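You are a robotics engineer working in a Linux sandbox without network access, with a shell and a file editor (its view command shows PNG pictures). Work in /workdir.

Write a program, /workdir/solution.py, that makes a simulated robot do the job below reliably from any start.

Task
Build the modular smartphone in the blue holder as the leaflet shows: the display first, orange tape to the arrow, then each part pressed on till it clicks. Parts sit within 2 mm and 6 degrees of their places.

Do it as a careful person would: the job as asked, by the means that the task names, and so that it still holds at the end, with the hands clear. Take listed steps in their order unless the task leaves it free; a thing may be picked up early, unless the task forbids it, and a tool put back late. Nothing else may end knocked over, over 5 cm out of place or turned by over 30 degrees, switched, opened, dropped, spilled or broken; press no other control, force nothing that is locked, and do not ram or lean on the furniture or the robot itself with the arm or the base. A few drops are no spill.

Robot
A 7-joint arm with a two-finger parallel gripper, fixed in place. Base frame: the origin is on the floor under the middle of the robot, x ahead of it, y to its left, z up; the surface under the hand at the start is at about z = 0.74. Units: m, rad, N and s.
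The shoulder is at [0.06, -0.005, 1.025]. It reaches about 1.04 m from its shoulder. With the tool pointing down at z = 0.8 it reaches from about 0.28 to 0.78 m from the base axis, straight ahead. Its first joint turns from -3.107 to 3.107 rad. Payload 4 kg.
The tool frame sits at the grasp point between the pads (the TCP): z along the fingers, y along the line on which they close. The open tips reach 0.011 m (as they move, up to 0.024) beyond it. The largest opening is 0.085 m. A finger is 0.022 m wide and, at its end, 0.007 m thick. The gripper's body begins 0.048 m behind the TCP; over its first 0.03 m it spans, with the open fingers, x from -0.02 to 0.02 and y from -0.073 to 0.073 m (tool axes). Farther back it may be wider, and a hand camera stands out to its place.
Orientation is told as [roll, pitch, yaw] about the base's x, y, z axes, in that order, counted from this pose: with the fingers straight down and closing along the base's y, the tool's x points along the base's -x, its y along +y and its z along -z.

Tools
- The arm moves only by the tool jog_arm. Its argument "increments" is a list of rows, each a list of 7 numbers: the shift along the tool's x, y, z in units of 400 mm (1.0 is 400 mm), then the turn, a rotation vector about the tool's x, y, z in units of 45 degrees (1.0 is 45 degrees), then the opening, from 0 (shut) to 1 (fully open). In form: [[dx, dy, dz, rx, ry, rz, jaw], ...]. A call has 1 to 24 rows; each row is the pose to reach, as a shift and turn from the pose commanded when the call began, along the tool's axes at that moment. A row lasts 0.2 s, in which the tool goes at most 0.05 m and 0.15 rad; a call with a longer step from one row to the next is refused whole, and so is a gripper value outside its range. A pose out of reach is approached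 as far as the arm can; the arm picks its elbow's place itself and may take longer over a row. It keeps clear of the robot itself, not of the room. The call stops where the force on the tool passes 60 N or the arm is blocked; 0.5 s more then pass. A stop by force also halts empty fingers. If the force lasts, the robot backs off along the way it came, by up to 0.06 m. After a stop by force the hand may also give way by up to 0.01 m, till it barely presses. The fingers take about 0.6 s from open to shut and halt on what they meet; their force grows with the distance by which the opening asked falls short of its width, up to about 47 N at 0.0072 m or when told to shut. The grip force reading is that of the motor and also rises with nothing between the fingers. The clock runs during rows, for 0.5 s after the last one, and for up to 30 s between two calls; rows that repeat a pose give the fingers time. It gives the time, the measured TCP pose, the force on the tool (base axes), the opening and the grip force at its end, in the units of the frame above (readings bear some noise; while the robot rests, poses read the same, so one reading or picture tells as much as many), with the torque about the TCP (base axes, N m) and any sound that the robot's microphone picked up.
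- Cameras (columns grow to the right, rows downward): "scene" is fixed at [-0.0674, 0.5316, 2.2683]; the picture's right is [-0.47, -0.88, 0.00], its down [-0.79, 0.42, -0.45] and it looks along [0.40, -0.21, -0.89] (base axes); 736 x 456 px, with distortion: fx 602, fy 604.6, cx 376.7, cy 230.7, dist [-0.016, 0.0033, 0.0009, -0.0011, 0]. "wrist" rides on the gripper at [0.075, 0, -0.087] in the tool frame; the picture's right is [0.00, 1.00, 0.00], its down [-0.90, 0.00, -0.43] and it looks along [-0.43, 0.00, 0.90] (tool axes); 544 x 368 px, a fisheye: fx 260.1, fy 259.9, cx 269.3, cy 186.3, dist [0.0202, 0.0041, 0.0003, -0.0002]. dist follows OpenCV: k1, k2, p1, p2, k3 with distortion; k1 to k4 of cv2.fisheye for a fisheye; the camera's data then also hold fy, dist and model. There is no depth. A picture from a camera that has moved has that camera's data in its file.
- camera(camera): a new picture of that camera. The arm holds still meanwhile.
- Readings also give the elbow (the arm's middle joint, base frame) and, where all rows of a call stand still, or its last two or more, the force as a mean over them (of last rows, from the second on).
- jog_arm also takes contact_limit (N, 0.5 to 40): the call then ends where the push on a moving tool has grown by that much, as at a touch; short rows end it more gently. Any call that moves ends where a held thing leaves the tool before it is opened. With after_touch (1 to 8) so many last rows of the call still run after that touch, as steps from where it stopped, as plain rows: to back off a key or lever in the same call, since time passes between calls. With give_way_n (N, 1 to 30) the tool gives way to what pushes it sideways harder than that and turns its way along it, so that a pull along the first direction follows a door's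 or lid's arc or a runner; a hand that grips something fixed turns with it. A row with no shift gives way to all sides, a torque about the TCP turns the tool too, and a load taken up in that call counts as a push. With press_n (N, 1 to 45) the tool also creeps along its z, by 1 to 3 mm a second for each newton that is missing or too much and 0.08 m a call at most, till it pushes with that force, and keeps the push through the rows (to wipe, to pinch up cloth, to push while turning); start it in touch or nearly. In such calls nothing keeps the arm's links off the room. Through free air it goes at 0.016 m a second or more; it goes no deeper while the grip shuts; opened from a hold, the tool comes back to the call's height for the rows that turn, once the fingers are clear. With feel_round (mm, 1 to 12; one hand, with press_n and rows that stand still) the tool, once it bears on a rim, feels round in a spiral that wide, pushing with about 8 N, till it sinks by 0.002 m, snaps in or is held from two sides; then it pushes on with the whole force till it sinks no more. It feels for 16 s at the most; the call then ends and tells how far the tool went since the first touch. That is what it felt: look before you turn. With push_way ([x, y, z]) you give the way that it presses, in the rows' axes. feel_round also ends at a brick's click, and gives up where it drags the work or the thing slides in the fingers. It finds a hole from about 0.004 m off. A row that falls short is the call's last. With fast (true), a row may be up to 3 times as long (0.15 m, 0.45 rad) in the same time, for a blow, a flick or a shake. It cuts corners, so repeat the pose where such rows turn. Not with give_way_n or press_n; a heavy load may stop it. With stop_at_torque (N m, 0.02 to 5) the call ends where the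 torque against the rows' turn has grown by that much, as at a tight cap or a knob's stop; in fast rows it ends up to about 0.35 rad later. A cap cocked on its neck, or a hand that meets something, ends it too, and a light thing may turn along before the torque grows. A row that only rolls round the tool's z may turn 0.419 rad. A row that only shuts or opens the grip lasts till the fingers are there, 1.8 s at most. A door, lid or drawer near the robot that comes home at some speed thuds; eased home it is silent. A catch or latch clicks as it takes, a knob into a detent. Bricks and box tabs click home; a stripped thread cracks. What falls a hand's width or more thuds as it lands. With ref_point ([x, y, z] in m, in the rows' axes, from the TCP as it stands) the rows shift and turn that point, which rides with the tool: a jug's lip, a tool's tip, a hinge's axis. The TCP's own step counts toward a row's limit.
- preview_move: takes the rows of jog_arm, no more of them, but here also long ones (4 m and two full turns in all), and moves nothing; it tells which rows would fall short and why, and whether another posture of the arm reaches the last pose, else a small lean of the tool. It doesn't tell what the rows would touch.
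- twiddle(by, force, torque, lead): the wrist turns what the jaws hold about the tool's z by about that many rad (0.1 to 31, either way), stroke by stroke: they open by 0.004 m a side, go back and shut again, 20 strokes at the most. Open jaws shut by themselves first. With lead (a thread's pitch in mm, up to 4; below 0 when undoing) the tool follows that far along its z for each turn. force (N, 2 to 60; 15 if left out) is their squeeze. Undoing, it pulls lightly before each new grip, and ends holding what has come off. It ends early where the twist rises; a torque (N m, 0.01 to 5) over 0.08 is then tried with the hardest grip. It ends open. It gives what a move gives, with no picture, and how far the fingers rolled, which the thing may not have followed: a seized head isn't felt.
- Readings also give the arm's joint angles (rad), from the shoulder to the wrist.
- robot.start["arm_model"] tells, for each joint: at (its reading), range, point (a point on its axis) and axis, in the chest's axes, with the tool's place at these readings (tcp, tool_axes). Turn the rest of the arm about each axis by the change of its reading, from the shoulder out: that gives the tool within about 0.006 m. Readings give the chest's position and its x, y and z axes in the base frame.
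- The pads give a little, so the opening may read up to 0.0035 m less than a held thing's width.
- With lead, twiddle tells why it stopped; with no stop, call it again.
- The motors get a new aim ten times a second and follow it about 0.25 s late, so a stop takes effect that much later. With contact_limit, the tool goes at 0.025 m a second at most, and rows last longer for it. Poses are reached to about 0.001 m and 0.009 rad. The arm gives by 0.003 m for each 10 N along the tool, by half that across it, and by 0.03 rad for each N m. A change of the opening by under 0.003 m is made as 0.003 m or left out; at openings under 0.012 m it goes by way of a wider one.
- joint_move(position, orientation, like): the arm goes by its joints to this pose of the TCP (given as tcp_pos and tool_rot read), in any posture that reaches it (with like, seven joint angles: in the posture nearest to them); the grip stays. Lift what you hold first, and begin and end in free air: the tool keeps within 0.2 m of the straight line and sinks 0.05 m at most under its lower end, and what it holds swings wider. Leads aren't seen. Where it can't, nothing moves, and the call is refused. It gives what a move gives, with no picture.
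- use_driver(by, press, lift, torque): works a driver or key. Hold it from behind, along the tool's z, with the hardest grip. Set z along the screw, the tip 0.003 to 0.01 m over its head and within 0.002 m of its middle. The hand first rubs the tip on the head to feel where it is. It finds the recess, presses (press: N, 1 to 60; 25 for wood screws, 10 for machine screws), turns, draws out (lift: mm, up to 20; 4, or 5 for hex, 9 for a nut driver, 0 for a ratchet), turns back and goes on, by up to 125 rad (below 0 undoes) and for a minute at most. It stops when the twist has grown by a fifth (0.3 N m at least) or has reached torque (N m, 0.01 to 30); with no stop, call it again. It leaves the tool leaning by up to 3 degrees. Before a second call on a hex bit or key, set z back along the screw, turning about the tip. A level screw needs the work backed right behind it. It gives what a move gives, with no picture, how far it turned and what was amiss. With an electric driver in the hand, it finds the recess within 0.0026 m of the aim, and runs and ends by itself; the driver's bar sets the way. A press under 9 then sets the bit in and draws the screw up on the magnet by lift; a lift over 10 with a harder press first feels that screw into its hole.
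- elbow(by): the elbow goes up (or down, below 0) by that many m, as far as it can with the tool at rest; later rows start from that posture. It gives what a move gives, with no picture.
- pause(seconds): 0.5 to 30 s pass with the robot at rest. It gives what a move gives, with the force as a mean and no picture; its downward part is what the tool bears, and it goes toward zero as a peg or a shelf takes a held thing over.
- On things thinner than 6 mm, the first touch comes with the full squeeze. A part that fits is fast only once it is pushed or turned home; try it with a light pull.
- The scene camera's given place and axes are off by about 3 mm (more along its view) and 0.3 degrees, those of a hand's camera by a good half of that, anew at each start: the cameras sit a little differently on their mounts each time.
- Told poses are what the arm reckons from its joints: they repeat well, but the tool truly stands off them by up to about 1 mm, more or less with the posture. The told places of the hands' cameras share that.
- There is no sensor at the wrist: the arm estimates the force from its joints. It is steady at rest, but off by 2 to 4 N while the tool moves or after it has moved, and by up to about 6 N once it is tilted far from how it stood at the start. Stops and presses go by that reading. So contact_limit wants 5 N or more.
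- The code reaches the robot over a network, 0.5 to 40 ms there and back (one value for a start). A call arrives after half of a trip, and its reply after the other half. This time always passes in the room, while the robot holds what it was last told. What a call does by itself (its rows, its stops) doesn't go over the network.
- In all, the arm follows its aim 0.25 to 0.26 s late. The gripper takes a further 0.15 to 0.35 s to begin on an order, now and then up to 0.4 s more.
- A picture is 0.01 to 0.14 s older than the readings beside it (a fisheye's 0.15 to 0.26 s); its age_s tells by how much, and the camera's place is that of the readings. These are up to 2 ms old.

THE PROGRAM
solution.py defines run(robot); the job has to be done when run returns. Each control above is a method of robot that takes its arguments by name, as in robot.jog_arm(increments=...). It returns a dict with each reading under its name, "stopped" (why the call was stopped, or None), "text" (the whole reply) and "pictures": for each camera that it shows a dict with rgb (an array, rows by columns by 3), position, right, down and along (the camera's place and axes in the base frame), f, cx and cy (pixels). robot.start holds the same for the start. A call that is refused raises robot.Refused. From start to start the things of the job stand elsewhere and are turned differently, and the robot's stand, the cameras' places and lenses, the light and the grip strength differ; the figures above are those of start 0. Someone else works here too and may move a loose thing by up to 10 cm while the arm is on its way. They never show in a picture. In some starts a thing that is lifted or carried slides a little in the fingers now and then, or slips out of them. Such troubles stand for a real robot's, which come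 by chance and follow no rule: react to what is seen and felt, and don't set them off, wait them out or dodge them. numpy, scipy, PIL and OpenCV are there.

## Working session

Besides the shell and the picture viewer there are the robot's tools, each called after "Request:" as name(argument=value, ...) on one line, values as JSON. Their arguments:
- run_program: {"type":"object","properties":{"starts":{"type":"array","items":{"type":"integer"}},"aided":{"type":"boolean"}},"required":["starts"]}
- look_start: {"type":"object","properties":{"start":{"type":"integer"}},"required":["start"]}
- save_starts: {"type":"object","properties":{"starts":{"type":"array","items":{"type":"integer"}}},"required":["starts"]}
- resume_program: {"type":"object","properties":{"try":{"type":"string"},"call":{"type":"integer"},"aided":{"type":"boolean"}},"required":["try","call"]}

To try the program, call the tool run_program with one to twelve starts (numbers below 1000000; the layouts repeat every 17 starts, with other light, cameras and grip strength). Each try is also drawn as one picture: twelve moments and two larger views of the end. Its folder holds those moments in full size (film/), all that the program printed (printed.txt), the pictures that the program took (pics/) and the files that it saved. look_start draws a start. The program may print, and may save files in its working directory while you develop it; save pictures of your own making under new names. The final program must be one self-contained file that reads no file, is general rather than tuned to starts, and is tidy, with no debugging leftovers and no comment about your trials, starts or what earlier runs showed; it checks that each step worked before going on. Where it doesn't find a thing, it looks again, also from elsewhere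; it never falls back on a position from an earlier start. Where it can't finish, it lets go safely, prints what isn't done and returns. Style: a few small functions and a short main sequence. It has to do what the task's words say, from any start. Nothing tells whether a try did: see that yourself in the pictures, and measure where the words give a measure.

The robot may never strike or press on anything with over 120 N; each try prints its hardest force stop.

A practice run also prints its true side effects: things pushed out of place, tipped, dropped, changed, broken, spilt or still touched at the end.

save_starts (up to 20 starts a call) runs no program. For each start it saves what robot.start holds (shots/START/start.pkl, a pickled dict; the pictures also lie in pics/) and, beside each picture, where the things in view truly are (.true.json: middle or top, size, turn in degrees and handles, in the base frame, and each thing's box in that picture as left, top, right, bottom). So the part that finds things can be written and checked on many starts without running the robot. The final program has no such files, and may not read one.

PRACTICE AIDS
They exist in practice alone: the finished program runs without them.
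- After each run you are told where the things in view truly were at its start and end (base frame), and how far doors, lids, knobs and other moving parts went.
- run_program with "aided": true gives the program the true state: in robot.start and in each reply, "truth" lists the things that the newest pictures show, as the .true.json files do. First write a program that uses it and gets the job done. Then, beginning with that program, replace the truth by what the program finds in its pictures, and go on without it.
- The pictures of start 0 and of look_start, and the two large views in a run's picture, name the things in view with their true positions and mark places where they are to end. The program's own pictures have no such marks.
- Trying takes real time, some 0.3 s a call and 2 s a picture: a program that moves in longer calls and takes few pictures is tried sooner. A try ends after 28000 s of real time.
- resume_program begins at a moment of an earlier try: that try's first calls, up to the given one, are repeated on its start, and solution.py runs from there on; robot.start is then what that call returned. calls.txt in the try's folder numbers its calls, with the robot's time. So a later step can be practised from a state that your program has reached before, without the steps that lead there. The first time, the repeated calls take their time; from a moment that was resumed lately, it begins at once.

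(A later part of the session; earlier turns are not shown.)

```bash
cd /workdir && cat src/g_bench.py src/i_task.py
```

```text
# ---------------------------------------------------------------- finding the parts

SURE, LIKELY, POSSIBLE = 0.7, 0.5, 0.4
HOLDER_HULL = grid(np.linspace(-0.085, 0.085, 9), np.linspace(-0.048, 0.048, 5), [-0.016, 0])
# From the holder's middle: the station's extent, and the foot of the leaflet, which leans back by so much.
STATION_X, STATION_Y, LEAFLET_X, LEAFLET_LEAN = (-0.25, 0.35), (-0.45, 0.34), 0.125, 0.45
LANES = np.arange(-0.5, 0.5, 0.005)


def ring_marks(pictures, places):
    """From 0 to 1 for each place: a dark rim, round a dark or glaring middle, stands out from bare ground on all sides.
    Views that slant a little count most."""
    rays = about('z', np.arange(12) * np.pi / 6)[:, :, 0]
    sums, weights = np.zeros((2, len(places)))
    for picture in pictures:
        distances = apart(places, picture.eye)
        near = distances < 0.35
        circles = np.float32([places[near, None] + rays * radius * MM for radius in (2, 6.2, 10.5)])
        middle, rim, beyond = picture.brightness(circles)
        contrast = np.clip([1 - rim / beyond, np.maximum(1 - middle / beyond, (middle - 210) / 80)], 0, 0.5).sum(0)
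        ground, clear = picture.shows(circles[2], GROUND)
        weight = clear.all(1) * distances[near] ** 2 / (0.01 + distances[near] ** 2) ** 3
        sums[near] += weight / (1 / (contrast * ground + 0.03)).mean(1)
        weights[near] += weight
    return sums / (weights + 1)


class Bench:
    """The holder's pad, the parts fitted so far, and pictures of the bench in which to look for the others."""

    def __init__(self, hand):
        self.hand, self.fitted, self.close = hand, 0, []
        self.blocked, self.aim = np.ones_like(LANES), STILL
        self.pad = calibrate(hand, find_holder(hand))
        self.survey(0)

    def seat(self, part):
        return self.pad.carrying(Pose(np.array(part.seat) * MM + UP * part.shape.size[2] / 2, np.eye(3)))

    def on_holder(self, points, margin):
        u, v, _ = np.abs((points - self.pad.centre) @ self.pad.axes).T
        return (u < 0.085 + margin) & (v < 0.048 + margin)

    def terrain(self, points):
        """The height of the holder, or of the topmost part fitted in it, under these points; elsewhere that of the table."""
        heights = np.where(self.on_holder(points, 0), self.pad.centre[2] - 8 * MM, TABLE)
        solids = [(HOLDER.layers[1], (0, 0, -16))] + [(part.shape.layers[0], part.seat) for part in PARTS[:self.fitted]]
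        for layer, seat in solids:
            over = outside(layer, (points - self.pad.centre) @ self.pad.axes / MM - seat) < 0
            heights[over] = self.pad.centre[2] + (seat[2] + layer.top) * MM
        return heights

    def grounds(self, p, reach, pitch):
        """Places round p on which a part may rest: the table, mats and stands, or the holder and what is fitted in it."""
        places = area(p, reach, pitch)
        places[:, 2] = self.terrain(places)
        off = places[~self.on_holder(places, 0)]
        return np.vstack([places] + [off + UP * (level - TABLE) for level in (MAT, STAND)])

    def on_stand(self, part, pose):
        return abs(pose.centre[2] - part.shape.half_height(pose.axes) - STAND) < 3 * MM and not self.on_holder(pose.centre, 0)

    def past_leaflet(self, points):
        """How far these points lie behind the plane of the leaflet, and whether something stands in their lanes."""
        x, y, z = (points - self.pad.centre).T
        return np.maximum(x - LEAFLET_X - LEAFLET_LEAN * z, 0), np.interp(y, LANES, self.blocked) > 0

    def risk(self, tool, opening):
        """0 if the arm reaches a pose with the hand clear of the leaflet and over the things on the bench, else more."""
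        hull = tool.place(hand_hull(opening))
        low = np.where(self.on_holder(hull, 0.025), 0.028, 0.003) + self.pad.centre[2] - hull[:, 2]
        return strain(tool) + 30 * np.prod(self.past_leaflet(hull), 0).max() + 200 * max(0, *low[4:])

    def travel(self, goal, step=0.04):
        """Move through free air, keeping in front of the leaflet on the way to and from places beside it."""
        ends = [self.hand.pose, goal] if apart(self.hand.pose.centre, goal.centre) > 0.02 else []
        depths = [self.past_leaflet(tool.place(hand_hull(OPEN)))[0].max() for tool in ends]
        stages = [tool.moved(np.array([-depth, 0, 0])) for tool, depth in zip(ends, depths) if depth > 0.02]
        return all(self.hand.travel(stage, step) for stage in stages + [goal])

    def look_from(self, tool):
        self.hand.rise(TRAVEL)
        self.hand.opening = OPEN
        if self.hand.reply['joint angles'][5] < 0.1:
            self.hand.unwind()
        self.travel(tool)
        picture = self.hand.look()
        picture.holder = picture.cover(self.pad.place(HOLDER_HULL))
        return picture

    def survey(self, shift):
        """Take pictures of the whole station, from places shifted by so much, and see where the table behind it is bare."""
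        sideways = np.array([0.3, 0.15, 0, -0.15, -0.3]) + shift
        stations = [(-0.2, y, 0.3) for y in sideways] + [(-0.03, sideways[-1], 0.9)] + [(-0.03, y, 0.4) for y in sideways[::-1]]
        self.emptied = []
        self.pictures = [self.look_from(viewpoint(at_height(self.pad.centre + [x - abs(shift) / 2, y, 0], 0.87), np.pi, pitch))
                         for x, y, pitch in stations]
        self.map_lanes()

    def map_lanes(self):
        strips = at_height(self.pad.centre, TABLE) + grid(np.arange(0.17, 0.27, 0.005), LANES, [0])
        bare = np.max([picture.bare_table(strips).reshape(len(LANES), -1).mean(1) for picture in self.pictures], 0)
        self.blocked = np.convolve(bare < 0.9, np.ones(5), 'same')

    def close_views(self, p, span):
        """Three pictures of a thing of this span at p: from the middle, and from both sides, where it glares less."""
        side = np.copysign([0, 0.085, 0], self.hand.pose.centre[1] - p[1])
        pictures = []
        for aside in (side, -side, STILL):
            views = [(0.3 * pitch + 4 * back, Pose(at_height(p + aside - [np.sin(pitch) * 0.05 + back, 0, 0], TRAVEL + span / 7),
                                                   tool_axes([0, pitch, np.pi])))
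                     for pitch, back in grid(np.arange(0, 0.8, 0.05), np.arange(0, 0.2, 0.02))]
            pictures.insert(0, self.look_from(min(views, key=lambda view: view[0] + self.risk(view[1], OPEN))[1]))
        return pictures

    def guesses(self, part, pictures, rests, holder_too):
        """Where these pictures seem to show a part, best first."""
        pitch = part.shape.pitch
        places = self.pad.centre + grid(np.arange(*STATION_X, pitch), np.arange(*STATION_Y, pitch), [0])
        places[:, 2] = np.maximum(self.terrain(places) + 3 * MM, MAT + 3 * MM * (part.shape is not RING))
        places = places[(np.prod(self.past_leaflet(places), 0) < 0.03) & (holder_too | ~self.on_holder(places, 3 * MM))]
        if part.shape is RING:
            found = [(mark, place) for mark, place in zip(ring_marks(pictures, places), places) if mark > 0.3]
        else:
            found = [(mark, pose.centre) for picture in pictures
                     for mark, pose in search(part.shape, [picture], places[apart(places, picture.eye) < 0.22], rests)]
        seen = [] if holder_too else list(self.emptied)
        for mark, place in sorted(found, key=lambda entry: -entry[0]):
            if mark > 0.3 and all(apart(place, other) > 0.015 for other in seen):
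                seen.append(place)
                yield place

    def inspect(self, part, p, reach):
        """Look closely for a part within reach of p; gives its mark, 0 if it is another part, and its pose.
        Standing upright on a stand counts for it."""
        shape = part.shape
        self.close = self.close_views(p, shape.size.max())
        places = self.grounds(p, reach + shape.size.max() / 4, shape.pitch / (1.5 if shape.round else 1))
        mark, pose, untouched = 0, None, False
        for rests, freedom, weight in ((UPRIGHT, LYING, 1), (shape.rests[1:], LYING, 0.83), (UPRIGHT, LEANING, 0.9), (shape.leans, LEANING, 0.8)):
            found = [seen for _, seen in search(shape, self.close, places, rests, freedom) if not self.is_fitted(seen)]
            for own, seen in (polish(shape, seen, self.close, freedom) for seen in found[:1]):
                if own * weight > mark:
                    mark, pose, untouched = own * weight, seen, freedom is LYING and rests is UPRIGHT and self.on_stand(part, seen)
            if mark > (0.35 if untouched else SURE):
                break
        if not pose or self.is_fitted(pose) or (mark < SURE or pose.tilt > 0.1) and self.rival_mark(part, pose) > mark:
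            return 0, None
        return mark + 0.08 * untouched, pose

    def is_fitted(self, pose):
        """Whether this is where one of the small parts has been fitted."""
        return any(np.linalg.norm(pose.centre - self.seat(part).centre) < 3 * MM for part in PARTS[2:self.fitted])

    def rival_mark(self, part, pose):
        """The best mark that another loose part, standing upright, gets at this place in the close views."""
        marks = [0]
        for shape in {other.shape for other in PARTS[self.fitted:]} - {part.shape}:
            places = area(at_height(pose.centre, STAND), shape.size.max() / 2, shape.pitch)
            marks += [mark for mark, rival in search(shape, self.close, places, UPRIGHT)[:1]
                      if (np.abs(pose.within(rival).centre) < shape.size / 2 + [0, 0, 4 * MM]).all()]
        return max(marks)

    def leads(self, part, near):
        """Ever wider searches for a part, each as the places at which to look closely and how far round them."""
        if near is None:
            yield self.guesses(part, self.pictures, UPRIGHT, False), 0.02
            yield self.guesses(part, self.pictures, part.shape.rests, False), 0.02
        else:
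            yield [near.centre], 0.04
            yield self.guesses(part, self.close, part.shape.rests, True), 0.02
        for shift in (0.04, -0.04, 0):
            self.survey(shift)
            yield self.guesses(part, self.pictures, part.shape.rests, True), 0.02

    def locate(self, part, near):
        """The pose of a part, measured in close views; near is about how it was let go, if it has been handled."""
        for places, reach in self.leads(part, near):
            best, pose = POSSIBLE, None
            for p in islice(places, 5):
                mark, seen = self.inspect(part, p, reach)
                if mark > LIKELY and apart(seen.centre, p) < 0.025:
                    return seen
                if mark > best:
                    best, pose = mark, seen
            if pose:
                mark, pose = self.inspect(part, pose.centre, 0.01)
                if mark > POSSIBLE:
                    return pose
        raise Unfinished(f'the {part.name} was not found')

    def free_place(self):
        """The barest place on the table in front of the holder."""
        places = at_height(self.pad.centre, TABLE) + grid([-0.11, -0.14], [0, -0.04, 0.04], [0])
        picture = min(self.pictures, key=lambda picture: apart(picture.eye, places[0]))
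        return min(places, key=lambda p: round(picture.clutter(area(p, 0.04, 2 * MM)), 2))


# ---------------------------------------------------------------- fitting the parts

ATTEMPTS = 16
ON_RIM = 2.8 * MM
SNAP_FORCE = 47


def take(bench, part, pose, way):
    """Grip a part, feeling for the ground first if it lies on the table or a mat. Gives how far the tool is then off the
    planned grip, or None if the fingers could not get round the part or don't hold it."""
    hand, goal = bench.hand, way.take
    lowest = goal.place(hand_hull(way.width))[:, 2].min()
    bottom, top = pose.centre[2] + np.array([-1, 1]) * part.shape.half_height(pose.axes)
    over = goal.moved(UP * (max(top, 0.76) + 4 * MM - lowest))
    hand.opening = way.width + 8 * MM
    if not bench.travel(Pose(at_height(over.centre, max(TRAVEL, over.centre[2])), over.axes)):
        return None
    hand.go(over.moved(UP * 2 * MM), step=0.012)
    hand.settle(over)
    if not hand.go(goal.moved(UP * MM), step=1.2 * MM, contact_limit=7):
        if hand.pose.centre[2] - goal.centre[2] > top - lowest - 1.5 * MM:
            return None
        hand.go(hand.pose.moved(UP * MM))
    ground = 0
    if not bench.on_stand(part, pose) and not bench.on_holder(pose.centre, 0):
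        touch = goal.moved(UP * (bottom - goal.place(hand_hull(hand.opening))[:, 2].min()))
        ground = hand.press(touch, 5, deepest=2.5 * MM)
        ground = ground if ground > -2.5 * MM else -0.5 * MM
    hand.settle(goal.moved(UP * ground))
    hand.set_opening(way.width - (4 if part.thin else 8) * MM)
    if hand.holds(way.width):
        return Pose(hand.pose.within(goal.moved(UP * min(ground, 0.5 * MM))).centre * [1, 0, 1], np.eye(3))


def carry(bench, part, held, way):
    """Bring the held part, low over the bench, to just over where it is put; False if it was lost on the way."""
    hand = bench.hand
    corners = np.vstack([held.place(box(part.shape.size)), hand_hull(way.width)])
    pitches = np.linspace(tool_angles(way.take)[1], tool_angles(way.put)[1], 9)
    if np.linalg.norm(way.take.turn_to(way.put)) > 0.3:
        pitches = np.linspace(min(*pitches, 0), max(*pitches, 0), 9)
    hang = max(-(corners @ tool_axes([0, pitch, 0])[2]).min() for pitch in pitches)
    height = bench.pad.centre[2] + max(0.018, part.seat[2] * MM + 0.008) + hang
    now = hand.pose
    stages = [(Pose(at_height(now.centre, max(height, now.centre[2] + 0.008)), now.axes), 0.012),
              (Pose(at_height(way.put.centre, height), way.put.axes), 0.02), (way.put.moved(UP * 0.008), 0.005)]
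    for goal, step in stages:
        arrived = bench.travel(goal, step)
        if not hand.holds(way.width):
            return False
        if not arrived:
            raise Unfinished(f'the arm could not bring the {part.name} to its place')
    hand.settle(way.put.moved(UP * 0.0075))
    return hand.holds(way.width)


def release(hand):
    hand.set_opening(hand.reply['gripper_width'] + 6 * MM)
    hand.rise(TRAVEL)


def press_home(bench, part):
    """Press the part that lies in its seat with the shut fingertips."""
    hand, seat = bench.hand, bench.seat(part)
    top = seat.centre + UP * (part.shape.layers[0].top * MM - part.shape.size[2] / 2)
    goals = [grip_at(top, seat.yaw + side, pitch, 0, centred(pitch, 0.2 * MM)) for side, pitch in grid([0, np.pi], np.arange(0, 0.5, 0.1))]
    goal = min(goals, key=lambda tool: bench.risk(tool, 0) - tool.tilt + 0.01 * np.linalg.norm(hand.pose.turn_to(tool)))
    hand.opening = 0
    hand.travel(Pose(at_height(goal.centre, TRAVEL), goal.axes))
    hand.go(goal.moved(UP * 0.01), step=0.01)
    hand.settle(goal.moved(UP * 0.007))
    snaps = hand.snaps
    if hand.press(goal, 6) < 4 * MM and hand.snaps == snaps:
        hand.press(goal, SNAP_FORCE + 3)
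    hand.rise(TRAVEL)


def put_in(bench, part, way):
    """Lower the held part into its seat and press it home; a lens ring is left to be looked at first."""
    hand, snaps = bench.hand, bench.hand.snaps
    height = hand.press(way.put, 5, deepest=MM)
    if not part.thin and part.shape is not RING and hand.snaps == snaps and hand.holds(way.width):
        hand.press(way.put, SNAP_FORCE if height < ON_RIM else 12, deepest=MM)
    release(hand)
    if part.thin and part.clicks and hand.snaps == snaps and height < ON_RIM:
        press_home(bench, part)


def move(bench, part, pose, failed):
    """Take a part and put it in its seat, or aside; gives about how it lies afterwards."""
    hand, way = bench.hand, plan(bench, part, pose, failed)
    offset = take(bench, part, pose, way)
    if offset is None:
        failed.append(way.take)
        release(hand)
        return pose
    failed.clear()
    bench.emptied.append(pose.centre)
    held, way = pose.within(way.take.carrying(offset)), way._replace(put=way.put.carrying(offset))
    if not carry(bench, part, held, way):
        lost = hand.pose.carrying(held)
        release(hand)
        return lost
    if way.seats:
        put_in(bench, part, way)
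    else:
        hand.press(way.put.moved(UP * MM), 4, deepest=0)
        release(hand)
    return way.put.carrying(held)


def sits(part, pose, seat):
    """Whether a part lies in its seat, though perhaps not yet pressed home."""
    inner = pose.within(seat)
    turn = 0 if part.shape.round else wrap(inner.yaw, np.pi if part.turnable else 2 * np.pi)
    return apart(inner.centre, STILL) < 1.6 * MM and abs(inner.centre[2]) < ON_RIM and abs(turn) < 0.08 and inner.tilt < 0.1


def correct_aim(bench, part, pose):
    """No ribs guide a lens ring, so the aim is corrected by how far it is seen to lie off its place on the bezel."""
    seat = bench.seat(BEZEL)
    seen = fit(Shape(4, BEZEL.shape.layers[0]), seat, bench.close, LYING)
    error = (pose.centre - seen.centre) - (bench.seat(part).centre - seat.centre)
    if apart(error, STILL) < 2.5 * MM:
        bench.aim = at_height(bench.aim - 0.5 * error, 0).clip(-1.5 * MM, 1.5 * MM)


def find(bench, part, near):
    """Locate a part. One that was stood on its edge looks much the same from both sides, so it faces as it was put."""
    pose = bench.locate(part, near)
    if near and abs(pose.axes[2, 2]) < 0.5 and pose.axes[:, 2] @ near.axes[:, 2] < -0.5:
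        return pose.moved(STILL, UP * np.pi)
    return pose


def install(bench, part):
    """Fit a part, from wherever it lies, till it is heard to click or, if it has no catch, seen to sit.
    If something is heard to pop out, the parts before it are pressed again too."""
    hand, near, failed = bench.hand, None, []
    clicks, pops = hand.clicks, hand.pops
    for _ in range(ATTEMPTS):
        pose = find(bench, part, near)
        if part.shape is RING:
            correct_aim(bench, part, pose)
        if sits(part, pose, bench.seat(part)):
            if not part.clicks:
                return
            for loose in PARTS[bench.fitted:0:-1][:3 if hand.pops > pops else 1]:
                press_home(bench, loose)
                if hand.clicks > clicks:
                    return
        near = move(bench, part, pose, failed)
        if hand.clicks > clicks:
            return
    raise Unfinished(f'the {part.name} could not be fitted')


def put_down(hand):
    """Lower whatever the hand holds till it touches something, and let go."""
    if hand.reply['grasp_force'] > 4 and hand.reply['gripper_width'] > 3 * MM:
        hand.go(Pose(at_height(hand.pose.centre, TABLE), hand.pose.axes), step=2 * MM, contact_limit=7)
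    release(hand)


def run(robot):
    hand, bench = Hand(robot), None
    try:
        bench = Bench(hand)
        for part in PARTS:
            install(bench, part)
            bench.fitted += 1
    except (Unfinished, robot.Refused) as problem:
        print(f'Stopped: {problem}. Not fitted:', ', '.join(part.name for part in PARTS[bench.fitted if bench else 0:]))
    put_down(hand)
    hand.rise(0.9)
```

```bash
cd /workdir && cat src/a_geometry.py src/d_parts.py src/h_grips.py src/f_holder.py
```

```text
import numpy as np
import cv2
from collections import namedtuple
from itertools import islice, product
from scipy.optimize import least_squares
from scipy.spatial import cKDTree
from scipy.spatial.distance import cdist
from scipy.spatial.transform import Rotation as Rot

# ---------------------------------------------------------------- geometry

MM = 0.001
OPEN = 0.085
TABLE, MAT, STAND = 0.740, 0.745, 0.752
UP = np.array([0.0, 0.0, 1.0])
STILL = np.zeros(3)
TOOL_DOWN = np.diag([-1.0, 1.0, -1.0])
SHOULDER = np.array([0.06, -0.005, 1.025])
WRIST_BEHIND_TCP, EASY_REACH, FULL_REACH = 0.3095, 0.702, 0.726
CAMERA_AT = np.array([0.0751, 0.0, -0.0874])
CAMERA_AXES = np.array([[0, 1, 0], [-0.90283, 0, -0.43], [-0.43, 0, 0.90283]]).T


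class Pose(namedtuple('Pose', 'centre axes')):
    """Where a thing is: its middle, and its own axes as columns."""

    def place(self, points):
        return self.centre + points @ self.axes.T

    def moved(self, shift, turn=STILL):
        return Pose(self.centre + shift, Rot.from_rotvec(turn).as_matrix() @ self.axes)

    def carrying(self, inner):
        """The pose of a thing whose pose within this one is given."""
        return Pose(self.place(inner.centre), self.axes @ inner.axes)

    def within(self, outer):
        return Pose((self.centre - outer.centre) @ outer.axes, outer.axes.T @ self.axes)

    def turn_to(self, other):
        return Rot.from_matrix(other.axes @ self.axes.T).as_rotvec()

    @property
    def yaw(self):
        return heading(self.axes[:, 0])

    @property
    def tilt(self):
        return np.arccos(np.clip(self.axes[2, 2], -1, 1))


def about(axis, angle):
    return Rot.from_euler(axis, angle).as_matrix()


def tool_axes(angles):
    return Rot.from_euler('xyz', angles).as_matrix() @ TOOL_DOWN


def tool_angles(tool):
    """Roll, pitch and yaw, the yaw counted so that the wrist gets there without winding up."""
    roll, pitch, yaw = Rot.from_matrix(tool.axes @ TOOL_DOWN).as_euler('xyz')
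    away = heading(tool.centre - SHOULDER)
    return np.array([roll, pitch, away + (yaw - away) % (2 * np.pi)])


def wrap(angle, period=2 * np.pi):
    return (angle + period / 2) % period - period / 2


def heading(vector):
    return np.arctan2(vector[1], vector[0])


def at_height(p, z):
    return np.array([p[0], p[1], z])


def apart(p, q):
    """Horizontal distance."""
    return np.linalg.norm((p - q)[..., :2], axis=-1)


def grid(*ranges):
    return np.stack(np.meshgrid(*ranges), -1).reshape(-1, len(ranges))


def tip_reach(opening):
    """How far the fingertips stand out beyond the TCP at this opening."""
    return np.sqrt(0.0575 ** 2 - (opening / 2 - 0.0055) ** 2) - 0.033


def hand_hull(opening):
    """The corners of the fingertips, the knuckles and the wrist with its camera, in the tool's axes."""
    tips, knuckles = opening / 2 + 0.007, opening / 3 + 0.045
    return np.vstack([grid([-0.011, 0.011], [-tips, tips], [tip_reach(opening)]),
                      grid([-0.02, 0.02], [-knuckles, knuckles], [-0.05]),
                      grid([-0.045, 0.095], [-0.035, 0.035], [-0.085])])


def box(size):
    return grid(*[[-0.5, 0.5]] * 3) * size


def strain(tool):
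    """0 for a pose within easy reach, up to 1 with the arm nearly stretched, 9 or more out of reach."""
    wound = abs(tool_angles(tool)[2] - heading(tool.centre - SHOULDER) - np.pi)
    wrist = tool.place(-WRIST_BEHIND_TCP * UP)
    cramped = apart(wrist, SHOULDER) < (0.23 if wrist[2] > SHOULDER[2] else 0.3)
    stretch = max(0, (np.linalg.norm(wrist - SHOULDER) - EASY_REACH) / (FULL_REACH - EASY_REACH))
    return stretch + 9 * (wound > 2.5 or cramped or stretch > 1)


# ---------------------------------------------------------------- the holder and the parts, as the leaflet shows them

HOLDER = Shape(16, Layer('blue', 170, 96, 6.4, top=8), Layer('black', 122, 48, 4.3, bottom=8, top=16),
               *(disc('grey', 6.25, u, v, top=9.1) for u, v in grid([-78, 78], [-41, 41])))
ARROW = grid([74.5, 76, 77.5], [-1.5, 0, 1.5], [0]) * MM
TAPE = Layer('orange', 14, 30, 0.3, 50)
SOCKETS = [Layer(colour, 4, 6, 0.3, u, v)
           for colour, u, v in [('purple', 12.8, 17), ('gold', 12.8, 1), ('red', 12.8, -16), ('copper', -12.8, -2)]]
RING = Shape(4, disc('black', 13.6), disc('light', 11.4), disc('glass', 8.2))

# seat: the place of the part's underside, in mm from the middle of the pad's top, u towards the arrow.
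# across: the part's axis along which the jaws close. tips: the fingertips' height over its underside (mm).
# thin: it is gripped lightly and pressed home only after it has been let go.
Part = namedtuple('Part', 'name shape seat across tips turnable thin clicks', defaults=[True, False, True])
PARTS = [
    Part('display', Shape(2.7, Layer('black', 134, 60, 7), Layer('slate', 120, 50, 2), TAPE), (0, 0, 0), 1, -2,
         turnable=False, thin=True, clicks=False),
    Part('core frame', Shape(4.6, Layer('grey', 134, 60, 7, top=2.3), TAPE, Layer('copper', 59, 9, 0.3, -10)), (0, 0, 2.7), 1, -2,
         turnable=False, thin=True),
    Part('vibration motor', Shape(6, disc('grey', 12), disc('red', 7.6)), (-54, -18, 5), 0, 1.5),
    Part('charging port', Shape(6, Layer('blue', 16, 14, 0.8), Layer('grey', 6.4, 8.4, 0.3, -4.8)), (-54, -2, 5), 0, 1.5, turnable=False),
    Part('speaker', Shape(6, Layer('black', 16, 16, 1.2)), (-54, 16, 5), 0, 1.5),
    Part('module bracket', Shape(5, Layer('grey', 18, 53.5, 0.5, bottom=3.5, top=4.8)), (-54, 0, 8), 0, -0.7),
    Part('logic board', Shape(3, Layer('green', 41, 52, 0.8, top=1.6), *SOCKETS), (42.7, 0, 5), 1, -2, turnable=False, thin=True),
    Part('SIM holder', Shape(5, Layer('grey', 12, 14, 0.8), Layer('gold', 8, 10, 0.3)), (29.9, -17, 7), 0, 0.5),
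    Part('radio shield', Shape(5, Layer('copper', 12, 9, 0.8)), (29.9, -2, 7), 0, 0.5),
    Part('processor shield', Shape(5, Layer('grey', 12, 18, 0.8)), (29.9, 15, 7), 0, 0.5),
    Part('earpiece', Shape(5, Layer('red', 12, 16, 0.8), Layer('grey', 7, 12.5, 2)), (55.5, -16, 7), 0, 0.5),
    Part('zoom camera', Shape(5, Layer('gold', 12, 11, 0.8), disc('dark', 8.2)), (55.5, 1, 7), 0, 0.5),
    Part('wide camera', Shape(5, Layer('purple', 12, 14, 0.8), disc('dark', 9.4)), (55.5, 17, 7), 0, 0.5),
    Part('battery', Shape(6, Layer('grey', 56, 42, 1), Layer('gold', 4, 41, 0.3, 26)), (-10, 0, 5), 1, 1.5, turnable=False),
    Part('charging coil', Shape(5, Layer('black', 40, 45.6, 0.5, bottom=3.5), disc('copper', 36.4), disc('dark', 15)), (-12, 0, 8), 1, 0),
    Part('back shell', Shape(10, Layer('teal', 134, 60, 7), disc('dark', 8.5, 55.5, 17), disc('dark', 8.5, 55.5, 1)), (0, 0, 5), 1, 3,
         turnable=False),
    Part('camera bezel', Shape(4, Layer('grey', 17, 33, 3, top=3), disc('dark', 9, 0, 8), disc('dark', 9, 0, -8)), (55.5, 9, 15), 0, -2,
         thin=True),
    Part('first lens ring', RING, (55.5, 17, 18), 0, -0.3),
    Part('second lens ring', RING, (55.5, 1, 18), 0, -0.3),
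]
BEZEL = PARTS[-3]


# ---------------------------------------------------------------- planning grips

# A way to move a part: the tool's poses where it takes it and puts it, the width gripped, and whether it goes to its seat.
Way = namedtuple('Way', 'take put width seats')
FINGER_EDGE = 0.011
RIGHTING_UP, RIGHTING_DOWN = np.radians([57, -47])
# A lens ring looks round, but catches only at every eighth of a turn; so each new grip twists it on by a sixth of that.
TWIST = np.radians(7.5)


def forward(yaw):
    """The level direction from the fingers to the camera."""
    return tool_axes([0, 0, yaw])[:, 0]


def grip_at(spot, yaw, pitch, width, behind):
    """The tool pose with the fingertips' lowest corners so far behind a spot, and level with it."""
    axes = tool_axes([0, pitch, yaw])
    return Pose(spot - forward(yaw) * behind - axes @ [-FINGER_EDGE, 0, tip_reach(width)], axes)


def centred(pitch, gap):
    """How far behind a spot the fingertips' corners go for their middles, or edges so far over them, to be at it."""
    return min(FINGER_EDGE, gap / np.tan(pitch + 1e-6))


def grip_yaws(shape, pose, across):
    """The tool's yaws at which the jaws close along this axis of a part."""
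    if shape.round and across < 2:
        level = abs(pose.axes[2, 2]) > 0.9
        return pose.yaw + np.arange(8) * np.pi / 4 if level else heading(pose.axes[:, 2]) + np.array([0, np.pi])
    return heading(pose.axes[:, across]) + np.array([0.5, 1.5]) * np.pi if abs(pose.axes[2, across]) < 0.6 else []


def tip_spot(bench, part, pose, tips):
    """The spot under a part's middle at which the fingertips are so high over its underside, yet off the ground."""
    bottom = pose.centre[2] - part.shape.half_height(pose.axes)
    raised = bench.on_stand(part, pose) or bench.on_holder(pose.centre, 0) and part.shape is RING
    return at_height(pose.centre, bottom + (tips if raised else max(tips, 0.2 * MM)))


def seat_ways(bench, part, pose):
    """Ways to take an upright part straight to its seat, with their costs."""
    shape, seat = part.shape, bench.seat(part).moved(bench.aim)
    width, length = shape.size[part.across], shape.size[1 - part.across]
    period = (np.pi / 2 if width == length else np.pi) if part.turnable else 2 * np.pi
    level = Pose(pose.centre, about('z', seat.yaw + (TWIST if shape.round else wrap(pose.yaw - seat.yaw, period))))
    spot = tip_spot(bench, part, pose, part.tips * MM)
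    least = 20 if part.thin and not bench.on_stand(part, pose) else 0
    shifts = np.array([0, 20, 40, 51] if length > 0.1 else [0, -2, 2, -4, 4, -6, 6] if length < 0.02 else [0]) * MM
    for yaw, pitch, shift, flip in product(grip_yaws(shape, level, part.across), np.radians(np.arange(least, 56, 5)),
                                           shifts, [0, np.pi][:1 + part.turnable]):
        if shape.round:
            level = Pose(pose.centre, about('z', yaw + (1 - part.across) * np.pi / 2))
        behind = centred(pitch, (0.5 if shape.round else 1.2) * MM) + shift
        if shift <= 0 <= behind or pitch == 0 or length > 0.1:
            take = grip_at(spot, yaw, pitch, width, behind)
            put = Pose(seat.centre, seat.axes @ about('z', flip)).carrying(take.within(level))
            yield pitch + abs(shift) * (15 if length > 0.1 else 40) + 0.1 * flip * (not shape.round), Way(take, put, width, True)


def aside_ways(bench, part, pose):
    """Ways to put a part on the free table, on the way turning it towards upright if the grip allows, with their costs."""
    shape, place = part.shape, bench.free_place()
    spot, away = tip_spot(bench, part, pose, 0.2 * MM), heading(place - SHOULDER)
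    for across in (0, 2) if shape.round else range(3):
        width = shape.size[across]
        for yaw in grip_yaws(shape, pose, across) if 4.5 * MM < width < 0.07 else []:
            half = np.abs(forward(yaw) @ pose.axes) @ shape.size / 2
            facing = forward(yaw) @ pose.axes[:, 2]
            options = [(4, pitch, pitch, centred(pitch, MM)) for pitch in (0, 0.3, 0.5)[part.thin:]]
            if facing > 0.6:
                options.append((1, 0, RIGHTING_UP, half + MM))
            elif facing < -0.6:
                options.append((1.3, 0, RIGHTING_DOWN, 2 * FINGER_EDGE - half - MM))
            elif pose.axes[2, 2] < -0.8:
                end = RIGHTING_DOWN if half > 0.012 else RIGHTING_UP - np.pi / 2
                options.append((0.3 + 20 * half, RIGHTING_UP, end, -0.5 * MM if shape.round else half - 3 * MM))
            for (cost, pitch, end, behind), slant in product(options, np.radians([45, -45, 60, -60, 75, -75])):
                take = grip_at(spot, yaw, pitch, width, behind)
                axes = tool_axes([0, end, away + slant + np.pi * (end >= 0)])
                inner = pose.within(take)
                lowest = (np.vstack([inner.place(box(shape.size)), hand_hull(width)]) @ axes[2]).min()
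                put = Pose(at_height(place - axes @ inner.centre, TABLE - lowest), axes)
                next_take = grip_at(place, away + slant + np.pi, RIGHTING_UP, width, 0)
                yield cost + pitch + 0.1 * abs(slant) + bench.risk(next_take, width) / 9, Way(take, put, width, False)


def crowding(bench, tool, width):
    """0 if the fingertips, round a thing of this width, are clear of the holder and the parts fitted in it, else up to 1."""
    gaps = np.outer([-1, 1], width / 2 + np.array([-1, 2, 6, 10]) * MM).ravel()
    tips = tool.place(grid(np.linspace(-0.012, 0.012, 9), gaps, [tip_reach(width)]))
    return np.clip((bench.terrain(tips) - tips[:, 2]).max() / MM - 2.2, 0, 1)


def plan(bench, part, pose, failed):
    """The best way to move a part: in reach, with room for the fingers, and unlike the grips that have failed."""
    def cost(entry):
        own, (take, put, width, _) = entry
        prints = grid(np.linspace(-0.013, 0.013, 7), np.outer([-1, 1], width / 2 + np.array([4, 7, 10, 13]) * MM).ravel(), [0])
        prints = Pose(take.place(UP * tip_reach(width)), tool_axes([0, 0, tool_angles(take)[2]])).place(prints)
        prints[:, 2] = pose.centre[2] - part.shape.half_height(pose.axes)
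        clutter = np.mean([picture.clutter(prints) for picture in bench.close])
        repeats = sum(apart(take.centre, other.centre) < 0.03 and abs(take.axes[:, 1] @ other.axes[:, 1]) > 0.9 for other in failed)
        wound = sum(abs(tool_angles(tool)[2] - 3.9) for tool in (take, put))
        risks = sum(bench.risk(tool, width + 8 * MM) + crowding(bench, tool, width) for tool in (take, put))
        return own + 3 * clutter + 2.5 * repeats + 0.05 * wound + risks

    ways = [*aside_ways(bench, part, pose), *(seat_ways(bench, part, pose) if pose.tilt < 0.2 else [])]
    if not ways:
        raise Unfinished(f'the {part.name} lies so that it cannot be gripped')
    return min(ways, key=cost)[1]


# ---------------------------------------------------------------- finding the holder

TRAVEL = 0.812
CALIBRATION_VIEWS = [(180, 0, (0, 0.11, 0.1)), (180, 0, (0, -0.11, 0.1)), (90, 0.1, (-0.08, 0, 0.1)), (90, 0, (0, 0, 0.08)),
                     (180, 0.5, (0, 0, 0.07)), (270, 0.45, (0, 0, 0.07)), (270, 0, (-0.1, 0, 0.1)), (270, 0, (0, 0, 0.08)),
                     (180, 0, (0, 0, 0.07))]


def viewpoint(p, yaw, pitch):
    """A tool pose at p, pitched otherwise and drawn in as far as the reach demands."""
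    for extra, pull in grid([*np.arange(0, 0.55, 0.05), -0.1, -0.2, -0.3], np.arange(0, 0.3, 0.01)):
        tool = Pose(p - pull * at_height(p - SHOULDER, 0), tool_axes([0, pitch + extra, yaw]))
        if not strain(tool):
            return tool
    return Pose(p, tool_axes([0, 0, yaw]))


def area(centre, reach, pitch):
    span = np.arange(-reach, reach + 1e-9, pitch)
    places = grid(span, span, [0]) + centre
    return places[apart(places, centre) < reach]


def find_holder(hand):
    """Look for the blue holder from above, and from other places till it is seen."""
    hand.unwind()
    for x, y in [(0.55, 0.0), (0.55, 0.3), (0.45, -0.25), (0.4, 0.15), (0.4, 0.45)]:
        hand.go(viewpoint(np.array([x, y, 1.05]), np.pi, 0.35))
        picture = hand.look()
        found = search(HOLDER, [picture], area(at_height(picture.eye, TABLE), 0.4, HOLDER.pitch), UPRIGHT)
        if found and found[0][0] > 0.4:
            return found[0][1]
    raise Unfinished('the blue holder was not found')


def calibrate(hand, holder):
    """View the holder from all round and touch its pad; fits the camera's mount and gives the pose of the pad's top."""
    pictures = []
    for yaw, pitch, offset in CALIBRATION_VIEWS:
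        hand.go(viewpoint(holder.centre + offset, np.radians(yaw), pitch))
        pictures.append(hand.look())
    holder = fit_mount(hand, holder, pictures, None)
    hand.set_opening(0)
    touch = Pose(holder.centre + UP * (8 * MM + tip_reach(0)), tool_axes([0, 0, np.pi]))
    hand.go(touch.moved(UP * 6 * MM), step=0.012)
    hand.settle(touch.moved(UP * 5 * MM))
    error = hand.press(touch, 7, deepest=5 * MM)
    hand.rise(TRAVEL)
    if abs(error) > 4.5 * MM:
        raise Unfinished("the holder's pad was not felt where it was seen")
    holder = fit_mount(hand, holder, pictures, holder.centre[2] + error)
    return towards_arrow(holder, pictures).moved(UP * 8 * MM)


def fit_mount(hand, holder, pictures, height):
    """Fit the holder's pose and the camera's mount together; height is that of the holder's middle, if known."""
    def misfits(x):
        for picture in pictures:
            picture.set_mount(x[4:])
        known = 0 if height is None else (holder.centre[2] + x[2] - height) / (0.02 * MM)
        return np.r_[misfit(holder.moved(x[:3], UP * x[3])), known, x[4:] / scale[4:] * 0.3]

    scale = np.array([MM, MM, MM, 0.005] + [MM] * 3 + [0.005] * 3)
    for reach in (9, 6, 4, 3, 2, 1.5, 1.5):
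        misfit = edge_misfit(HOLDER, holder, pictures, reach)
        start = np.r_[0, 0, 0 if height is None else height - holder.centre[2], 0, hand.mount]
        x = least_squares(misfits, start, x_scale=scale, loss='cauchy', f_scale=reach / 4).x
        misfits(x)
        holder, hand.mount = holder.moved(x[:3], UP * x[3]), x[4:]
    if grade(HOLDER, holder, pictures) < 0.25:
        raise Unfinished('the blue holder could not be measured')
    return holder


def towards_arrow(holder, pictures):
    """The holder's pose, with its long axis pointing to the end that bears the orange arrow."""
    ends = [holder, holder.moved(STILL, UP * np.pi)]
    orange = [np.mean([np.prod(picture.shows(end.place(ARROW), COLOUR_NAMES.index('orange')), 0) for picture in pictures])
              for end in ends]
    if abs(orange[0] - orange[1]) < 0.15:
        raise Unfinished("the holder's arrow was not seen")
    return ends[np.argmax(orange)]
```

```bash
cd /workdir && cat dev/wrap.py dev/mkres.py dev/t41.py dev/e21.py dev/ringlib.py mk.sh
```

```text
# ================================================================ development tracing
import pickle, time, traceback, functools
np.set_printoptions(suppress=True, precision=1, linewidth=220)
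NAMES=['display module','core frame','vibration motor','charging port module','speaker module','module bracket','logic board','sim holder','radio shield','processor shield','earpiece module','zoom camera','wide camera','slim battery','charging coil','teal back shell','camera bezel','lens ring','lens ring']
LOG=[]; OUT=[]; STACK=[]; ST={'truth':[], 'part':None, 'n':0}
def say(*a): OUT.append(' '.join(str(x) for x in a))
class Proxy:
    def __init__(s, r): s.r=r; s.start=r.start; s.Refused=r.Refused
    def __getattr__(s, name):
        def call(**kw):
            if ST['n']>2600 or ST['n']-ST.get('n0',0)>(1300 if 'ring' in str(ST['part']) else 500): raise RuntimeError('cap')
            rep=getattr(s.r,name)(**kw); ST['n']+=1
            e={k:v for k,v in rep.items() if k not in('pictures','text')}
            e.update(call=name,kw=kw,stack=tuple(STACK),part=ST['part'],n=ST['n'])
            if name=='camera':
                c=rep['pictures'][kw['camera']]; e['cam']=dict(c,rgb=cv2.imencode('.png',c['rgb'])[1]); ST['truth']=rep.get('truth') or []
                h=ST.get('hand')
                if h: e.update(mount=h.mount.copy(),gains=h.gains,width=h.reply['gripper_width'])
            if rep.get('stopped') or rep.get('heard'): say('     #%d'%ST['n'],'/'.join(STACK[-3:]),'t=%.0f'%rep['time_s'],rep.get('stopped') or '',rep.get('heard') or '',np.array(rep['tcp_pos'])*1e3,rep['wrist_force'])
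            LOG.append(e); return rep
        return call
def fp(p): return '%s y%.1f t%.0f'%(p.centre*1e3,np.degrees(p.yaw),np.degrees(p.tilt))
def vs_truth(part,p):
    name=NAMES[[q.name for q in PARTS].index(part.name)]
    T=[t for t in ST['truth'] if t['name']==name]
    if not T or p is None: return ''
    t=min(T,key=lambda t:apart(np.array(t['centre']),p.centre))
    return 'err %s y%.1f (tilt %s)'%((p.centre-t['centre'])*1e3,np.degrees(wrap(p.yaw-np.radians(t['yaw']),np.pi if part.turnable else 2*np.pi)),t['tilt'])
def trace(owner,name,show=None):
    get=(lambda:owner[name]) if isinstance(owner,dict) else (lambda:getattr(owner,name))
    try: f=get()
    except (KeyError,AttributeError): return
    @functools.wraps(f)
    def g(*a,**k):
        STACK.append(name); n0=ST['n']
        if name=='install': ST['part']=a[1].name; ST['n0']=ST['n']; say('==',a[1].name,'#%d'%ST['n'],'t=%.0f'%a[0].hand.reply['time_s'])
        try: r=f(*a,**k)
        finally: STACK.pop()
        if show:
            try: say('  '+' '*len(STACK)+name,show(r,n0,*a,**k))
            except Exception as e: say('trace error',name,repr(e))
        return r
    if isinstance(owner,dict): owner[name]=g
    else: setattr(owner,name,g)
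def show_press(r,n0,h,goal,force,**k):
    L=[e for e in LOG if e['n']>n0 and 'tcp_pos' in e]; off=np.mean(h.offsets,0)
    return 'F%s -> %s | '%(force,r if not isinstance(r,float) else round(r*1e3,1))+' '.join('%s%d'%((np.array(e['tcp_pos'])+off-goal.centre)*1e3,e['wrist_force'][2]) for e in L[-4:]).replace('[ ','[').replace('  ',' ')
G=globals()
def ang(t): return '%s@%s'%((t.centre*1e3).round(0).astype(int).tolist(),np.degrees(tool_angles(t))[1:].round(0).astype(int).tolist())
trace(G,'calibrate',lambda r,n0,h,ho:'%s mount %s %s'%(fp(r),h.mount[:3]*1e3,np.degrees(h.mount[3:]).round(2).tolist()))
trace(Bench,'inspect',lambda r,n0,b,part,p,*a,**k:'#%d at %s -> %.2f '%(n0,(p*1e3).round(0),r[0])+(fp(r[1])+' '+vs_truth(part,r[1]) if r[1] else ''))
trace(Bench,'rival_mark',lambda r,n0,*a:'%.2f'%r)
trace(Bench,'survey',lambda r,n0,b,*a,**k:'')
trace(G,'plan',lambda r,n0,*a:'%s -> %s w%.0f %s'%(ang(r.take),ang(r.put),r.width*1e3,'' if r.seats else 'ASIDE'))
trace(G,'take',lambda r,n0,b,part,pose,way:'%s e %s w %.1f F %.0f'%(r is not None,(b.hand.pose.centre-way.take.centre)*1e3,b.hand.reply['gripper_width']*1e3,b.hand.reply['grasp_force']))
trace(G,'correct_aim',lambda r,n0,b,part,pose:'%s ring %s true %s'%(b.aim*1e3,(pose.centre-b.seat(part).centre)*1e3,[t['yaw'] for t in ST['truth'] if t['name']=='lens ring' and apart(np.array(t['centre']),pose.centre)<0.005]))
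trace(Hand,'unwind',lambda r,n0,h:'#%d'%n0)
trace(G,'carry',lambda r,n0,b,*a,**k:'%s w %.1f F %.0f'%(r,b.hand.reply['gripper_width']*1e3,b.hand.reply['grasp_force']))
trace(Hand,'press',show_press)
for _n in('install','release','press_home','put_in','find_holder'): trace(G,_n)
_init=Hand.__init__
def _i(s,r): _init(s,r); ST['hand']=s
Hand.__init__=_i
#EXTRA
_run=run
def run(robot):
    t0=time.time(); c0=time.process_time()
    try: _run(Proxy(robot))
    except Exception: say(traceback.format_exc()); print('EXC',traceback.format_exc()[-300:])
    finally:
        open('trace.txt','w').write('\n'.join(OUT)+'\n'); pickle.dump(LOG,open('log.pkl','wb'))
        print('calls',ST['n'],'snaps',ST['hand'].snaps,'pops',ST['hand'].pops,'last',ST['part'],'real %.0f cpu %.0f'%(time.time()-t0,time.process_time()-c0))
# usage: mkres.py run call body.py  -> dev/_res.py with restored bench
import sys,pickle,glob,re,numpy as np
exec(open('/workdir/dev/P.py').read())
run,call,body=sys.argv[1],int(sys.argv[2]),sys.argv[3]
d=glob.glob('/workdir/runs/'+run+'*')[0]
L=pickle.load(open(d+'/log.pkl','rb'))
C=[e for e in L if 'cam' in e and e['n']<=call]
offs=[]
for e in C:
    prev=[q for q in L if q['n']<e['n'] and 'tcp_pos' in q][-1]
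    if e.get('gains') is not None: offs.append(pic(e).tool.centre-prev['tcp_pos'])
l=[l for l in open(d+'/trace.txt') if l.strip().startswith('calibrate')][-1]
v=[float(x) for x in re.findall(r'-?[\d.]+',l)[:4]]
last=[e for e in L if e['n']<=call and 'increments' in e['kw']][-1]
part=[e for e in L if e['n']>call][0]['part']
src='''
def restore(robot):
    hand=Hand(robot); hand.mount=np.array(%r); hand.gains=np.array(%r); hand.offsets=[np.array(%r)]*30; hand.opening=%r
    b=Bench.__new__(Bench); b.hand=hand; b.close=[]; b.emptied=[]; b.pictures=[]; b.blocked=np.ones_like(LANES); b.aim=STILL
    b.pad=Pose(np.array(%r)*MM,about('z',np.radians(%r))); b.fitted=[p.name for p in PARTS].index(%r)
    return hand,b
'''%(C[-1]['mount'].tolist(),C[-1]['gains'].tolist(),np.mean(offs,0).tolist(),last['kw']['increments'][-1][6]*0.085,v[:3],v[3],part)
open('/workdir/dev/_res.py','w').write(src+open(body).read())
# offline re-run of logged inspect calls: t41.py 'glob' [filter regex]
from P import *
import re,os
from multiprocessing import Pool
def cases(pat,flt=''):
    out=[]
    for d in sorted(glob.glob('/workdir/runs/'+pat+'*')):
        if not os.path.exists(d+'/trace.txt'): continue
        part=None
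        for l in open(d+'/trace.txt'):
            if l.startswith('=='): part=l[3:l.index('#')].strip()
            m=re.match(r'\s*inspect #(\d+) at \[(.*?)\]',l)
            if m and part and re.search(flt,d.split('/')[-1]+' '+part+' '+l): out.append((d,part,int(m[1]),np.array(m[2].split(),float)*MM,l.strip()))
    return out
LC={}
def setup(case):
    d,name,n,p,line=case
    if d not in LC: LC.clear(); LC[d]=load(d)
    L=LC[d]; k=[q.name for q in PARTS].index(name)
    l=[l for l in open(d+'/trace.txt') if l.strip().startswith('calibrate')][-1]; v=[float(x) for x in re.findall(r'-?[\d.]+',l)[:4]]
    b=Bench.__new__(Bench); b.pad=Pose(np.array(v[:3])*MM,about('z',np.radians(v[3]))); b.fitted=k; b.emptied=[]
    E=[e for e in L if 'cam' in e and e['n']>n and 'inspect' in e['stack']][:3]
    close=[pic(e) for e in E][::-1]
    for q in close: q.holder=q.cover(b.pad.place(HOLDER_HULL))
    b.close=close; b.close_views=lambda *a:close
    T=[t for e in E for t in e.get('truth') or [] if t['name']==NAMES[k]]
    t=min(T,key=lambda t:apart(np.array(t['centre']),p)) if T else None
    return b,PARTS[k],p,t
def one(case):
    b,part,p,t=setup(case); t0=time.time()
    m,pose=b.inspect(part,p,0.02 if t is None or apart(np.array(t['centre']),p)<0.015 else 0.04)
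    s='%s %s #%d %.1fs: %.2f'%(case[0][-11:],part.name[:9],case[2],time.time()-t0,m); bad=t is not None and apart(np.array(t['centre']),p)<0.04
    if pose and t:
        e=(pose.centre-t['centre'])*1e3; y=np.degrees(wrap(pose.yaw-np.radians(t['yaw']),np.pi if part.turnable else 2*np.pi))
        bad=np.abs(e).max()>2.4 or abs(np.degrees(pose.tilt)-t['tilt'])>8 or (t['tilt']<5 and not part.shape.round and abs(y)>3 and part.name!='speaker')
        s+=' err %s y%.0f t%.0f/%d'%(e.round(1),y,np.degrees(pose.tilt),t['tilt'])
    elif pose: bad=m>0.4; s+=' ghost'
    return bad or (t is not None and pose is not None and m<0.5),s
if __name__=='__main__':
    C=cases(sys.argv[1],sys.argv[2] if len(sys.argv)>2 else '')
    R=Pool(2).map(one,C,chunksize=4)
    for bad,s in R:
        if bad or os.environ.get('V'): print('BAD' if bad else '   ',s)
    print(len(R),'cases',sum(r[0] for r in R),'bad')
class RingLab:
    def __init__(s,robot,k=17):
        s.hand,s.b=restore(robot); s.part=PARTS[k]; s.seat=s.b.seat(s.part); s.centre=s.seat.centre+[-0.1*MM,0.4*MM,0]
    def tr(s):
        T=[t for t in LOG[-1].get('truth') or [] if t['name']=='lens ring']
        if not T: return None,0,None
        t=min(T,key=lambda t:apart(np.array(t['centre']),s.seat.centre)); return t['centre'],t['yaw'],t['tilt']
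    def grip(s,tips=0.3,yaw=np.pi):
        hand,b,part=s.hand,s.b,s.part
        m,pose=b.inspect(part,s.seat.centre,0.01); OUT.pop()
        say('seen',(pose.centre-s.centre)*1e3,s.tr())
        g=grip_at(tip_spot(b,part,pose,tips*MM),yaw,0,0.0136,centred(0,0.5*MM)); way=Way(g,g,0.0136,True)
        off=take(b,part,pose,way); s.g=g.carrying(off).moved(at_height(s.centre-pose.centre,0))
        hand.go(hand.pose.moved(UP*3*MM))
    def aim(s,dx,dy,yaw):
        hand=s.hand
        put=Pose(s.g.centre+np.array([dx,dy,0])*MM,tool_axes([0,0,tool_angles(hand.pose)[2]+wrap(np.radians(-45.5+yaw-s.tr()[1]),np.pi/4)]))
        hand.go(put.moved(UP*2*MM)); hand.settle(put.moved(UP*1.5*MM)); return put
    def st(s,tag):
        hand=s.hand; say(tag,(hand.pose.centre-s.g.centre)*1e3,np.degrees(tool_angles(hand.pose)),hand.reply['wrist_force'],'w%.1f'%(hand.reply['gripper_width']*1e3),hand.snaps,s.tr())
def _run(robot):
    r=RingLab(robot); hand,b=r.hand,r.b
    def see():
        m,pose=b.inspect(r.part,r.seat.centre,0.01); OUT.pop()
        bz=fit(Shape(4, BEZEL.shape.layers[0]),b.seat(BEZEL),b.close,LYING)
        r.centre=r.seat.centre+at_height(bz.centre-b.seat(BEZEL).centre,0)
        say('seen',(pose.centre-r.centre)*1e3,'bezel',(r.centre-r.seat.centre)*1e3,r.tr()); return pose
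    force=30
    for session in range(4):
        pose=see()
        if apart(pose.centre,r.centre)>1.3*MM or session==0 and FIRST:
            r.grip(); put=r.aim(*(FIRST if session==0 and FIRST else (0,0,15))); hand.press(put,4,deepest=MM); release(hand); pose=see()
        r.g=goal=grip_at(at_height(r.centre,r.seat.centre[2]+3.2*MM),np.pi-0.6,0,0,FINGER_EDGE)
        hand.set_opening(0); hand.go(goal.moved(UP*0.006),step=0.01); hand.settle(goal.moved(UP*0.002))
        back=hand.bear_down(goal,force,deepest=3*MM); r.st('load')
        for k in range(12):
            if hand.snaps: break
            sign=1 if k%12<6 else -1
            pull=0.5*at_height(r.g.centre-hand.pose.centre,0)
            steps=[]
            for i in range(1,13):
                a=2*np.pi*(i-1)/8+k; amp=WOB*(i<11)*(0.6 if i==1 else 1)
                R=Rot.from_rotvec(amp*np.array([np.cos(a),np.sin(a),0]))*Rot.from_rotvec(UP*np.radians(sign*12*min(i/10,1)))
                steps.append((pull*min(1,i/4),R.as_rotvec()))
            hand.jog(steps); r.st('  tw')
        hand.ease_off(*back); r.st('ease')
        hand.rise(TRAVEL)
        if hand.snaps: break
FIRST=(0.6,-0.7,20); WOB=0.055
class RingLab:
    def __init__(s,robot,k=17):
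        s.hand,s.b=restore(robot); s.part=PARTS[k]; s.seat=s.b.seat(s.part); s.centre=s.seat.centre+[-0.1*MM,0.4*MM,0]
    def tr(s):
        T=[t for t in LOG[-1].get('truth') or [] if t['name']=='lens ring']
        if not T: return None,0,None
        t=min(T,key=lambda t:apart(np.array(t['centre']),s.seat.centre)); return t['centre'],t['yaw'],t['tilt']
    def grip(s,tips=0.3,yaw=np.pi):
        hand,b,part=s.hand,s.b,s.part
        m,pose=b.inspect(part,s.seat.centre,0.01); OUT.pop()
        say('seen',(pose.centre-s.centre)*1e3,s.tr())
        g=grip_at(tip_spot(b,part,pose,tips*MM),yaw,0,0.0136,centred(0,0.5*MM)); way=Way(g,g,0.0136,True)
        off=take(b,part,pose,way); s.g=g.carrying(off).moved(at_height(s.centre-pose.centre,0))
        hand.go(hand.pose.moved(UP*3*MM))
    def aim(s,dx,dy,yaw):
        hand=s.hand
        put=Pose(s.g.centre+np.array([dx,dy,0])*MM,tool_axes([0,0,tool_angles(hand.pose)[2]+wrap(np.radians(-45.5+yaw-s.tr()[1]),np.pi/4)]))
        hand.go(put.moved(UP*2*MM)); hand.settle(put.moved(UP*1.5*MM)); return put
    def st(s,tag):
        hand=s.hand; say(tag,(hand.pose.centre-s.g.centre)*1e3,np.degrees(tool_angles(hand.pose)),hand.reply['wrist_force'],'w%.1f'%(hand.reply['gripper_width']*1e3),hand.snaps,s.tr())
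#!/bin/bash
cd /workdir
if [ "$1" = final ]; then cat src/[a-z]_*.py > solution.py; else cat src/[a-z]_*.py dev/wrap.py $1 > solution.py; fi
python3 -c "import ast;ast.parse(open('solution.py').read())"; wc -l solution.py
```

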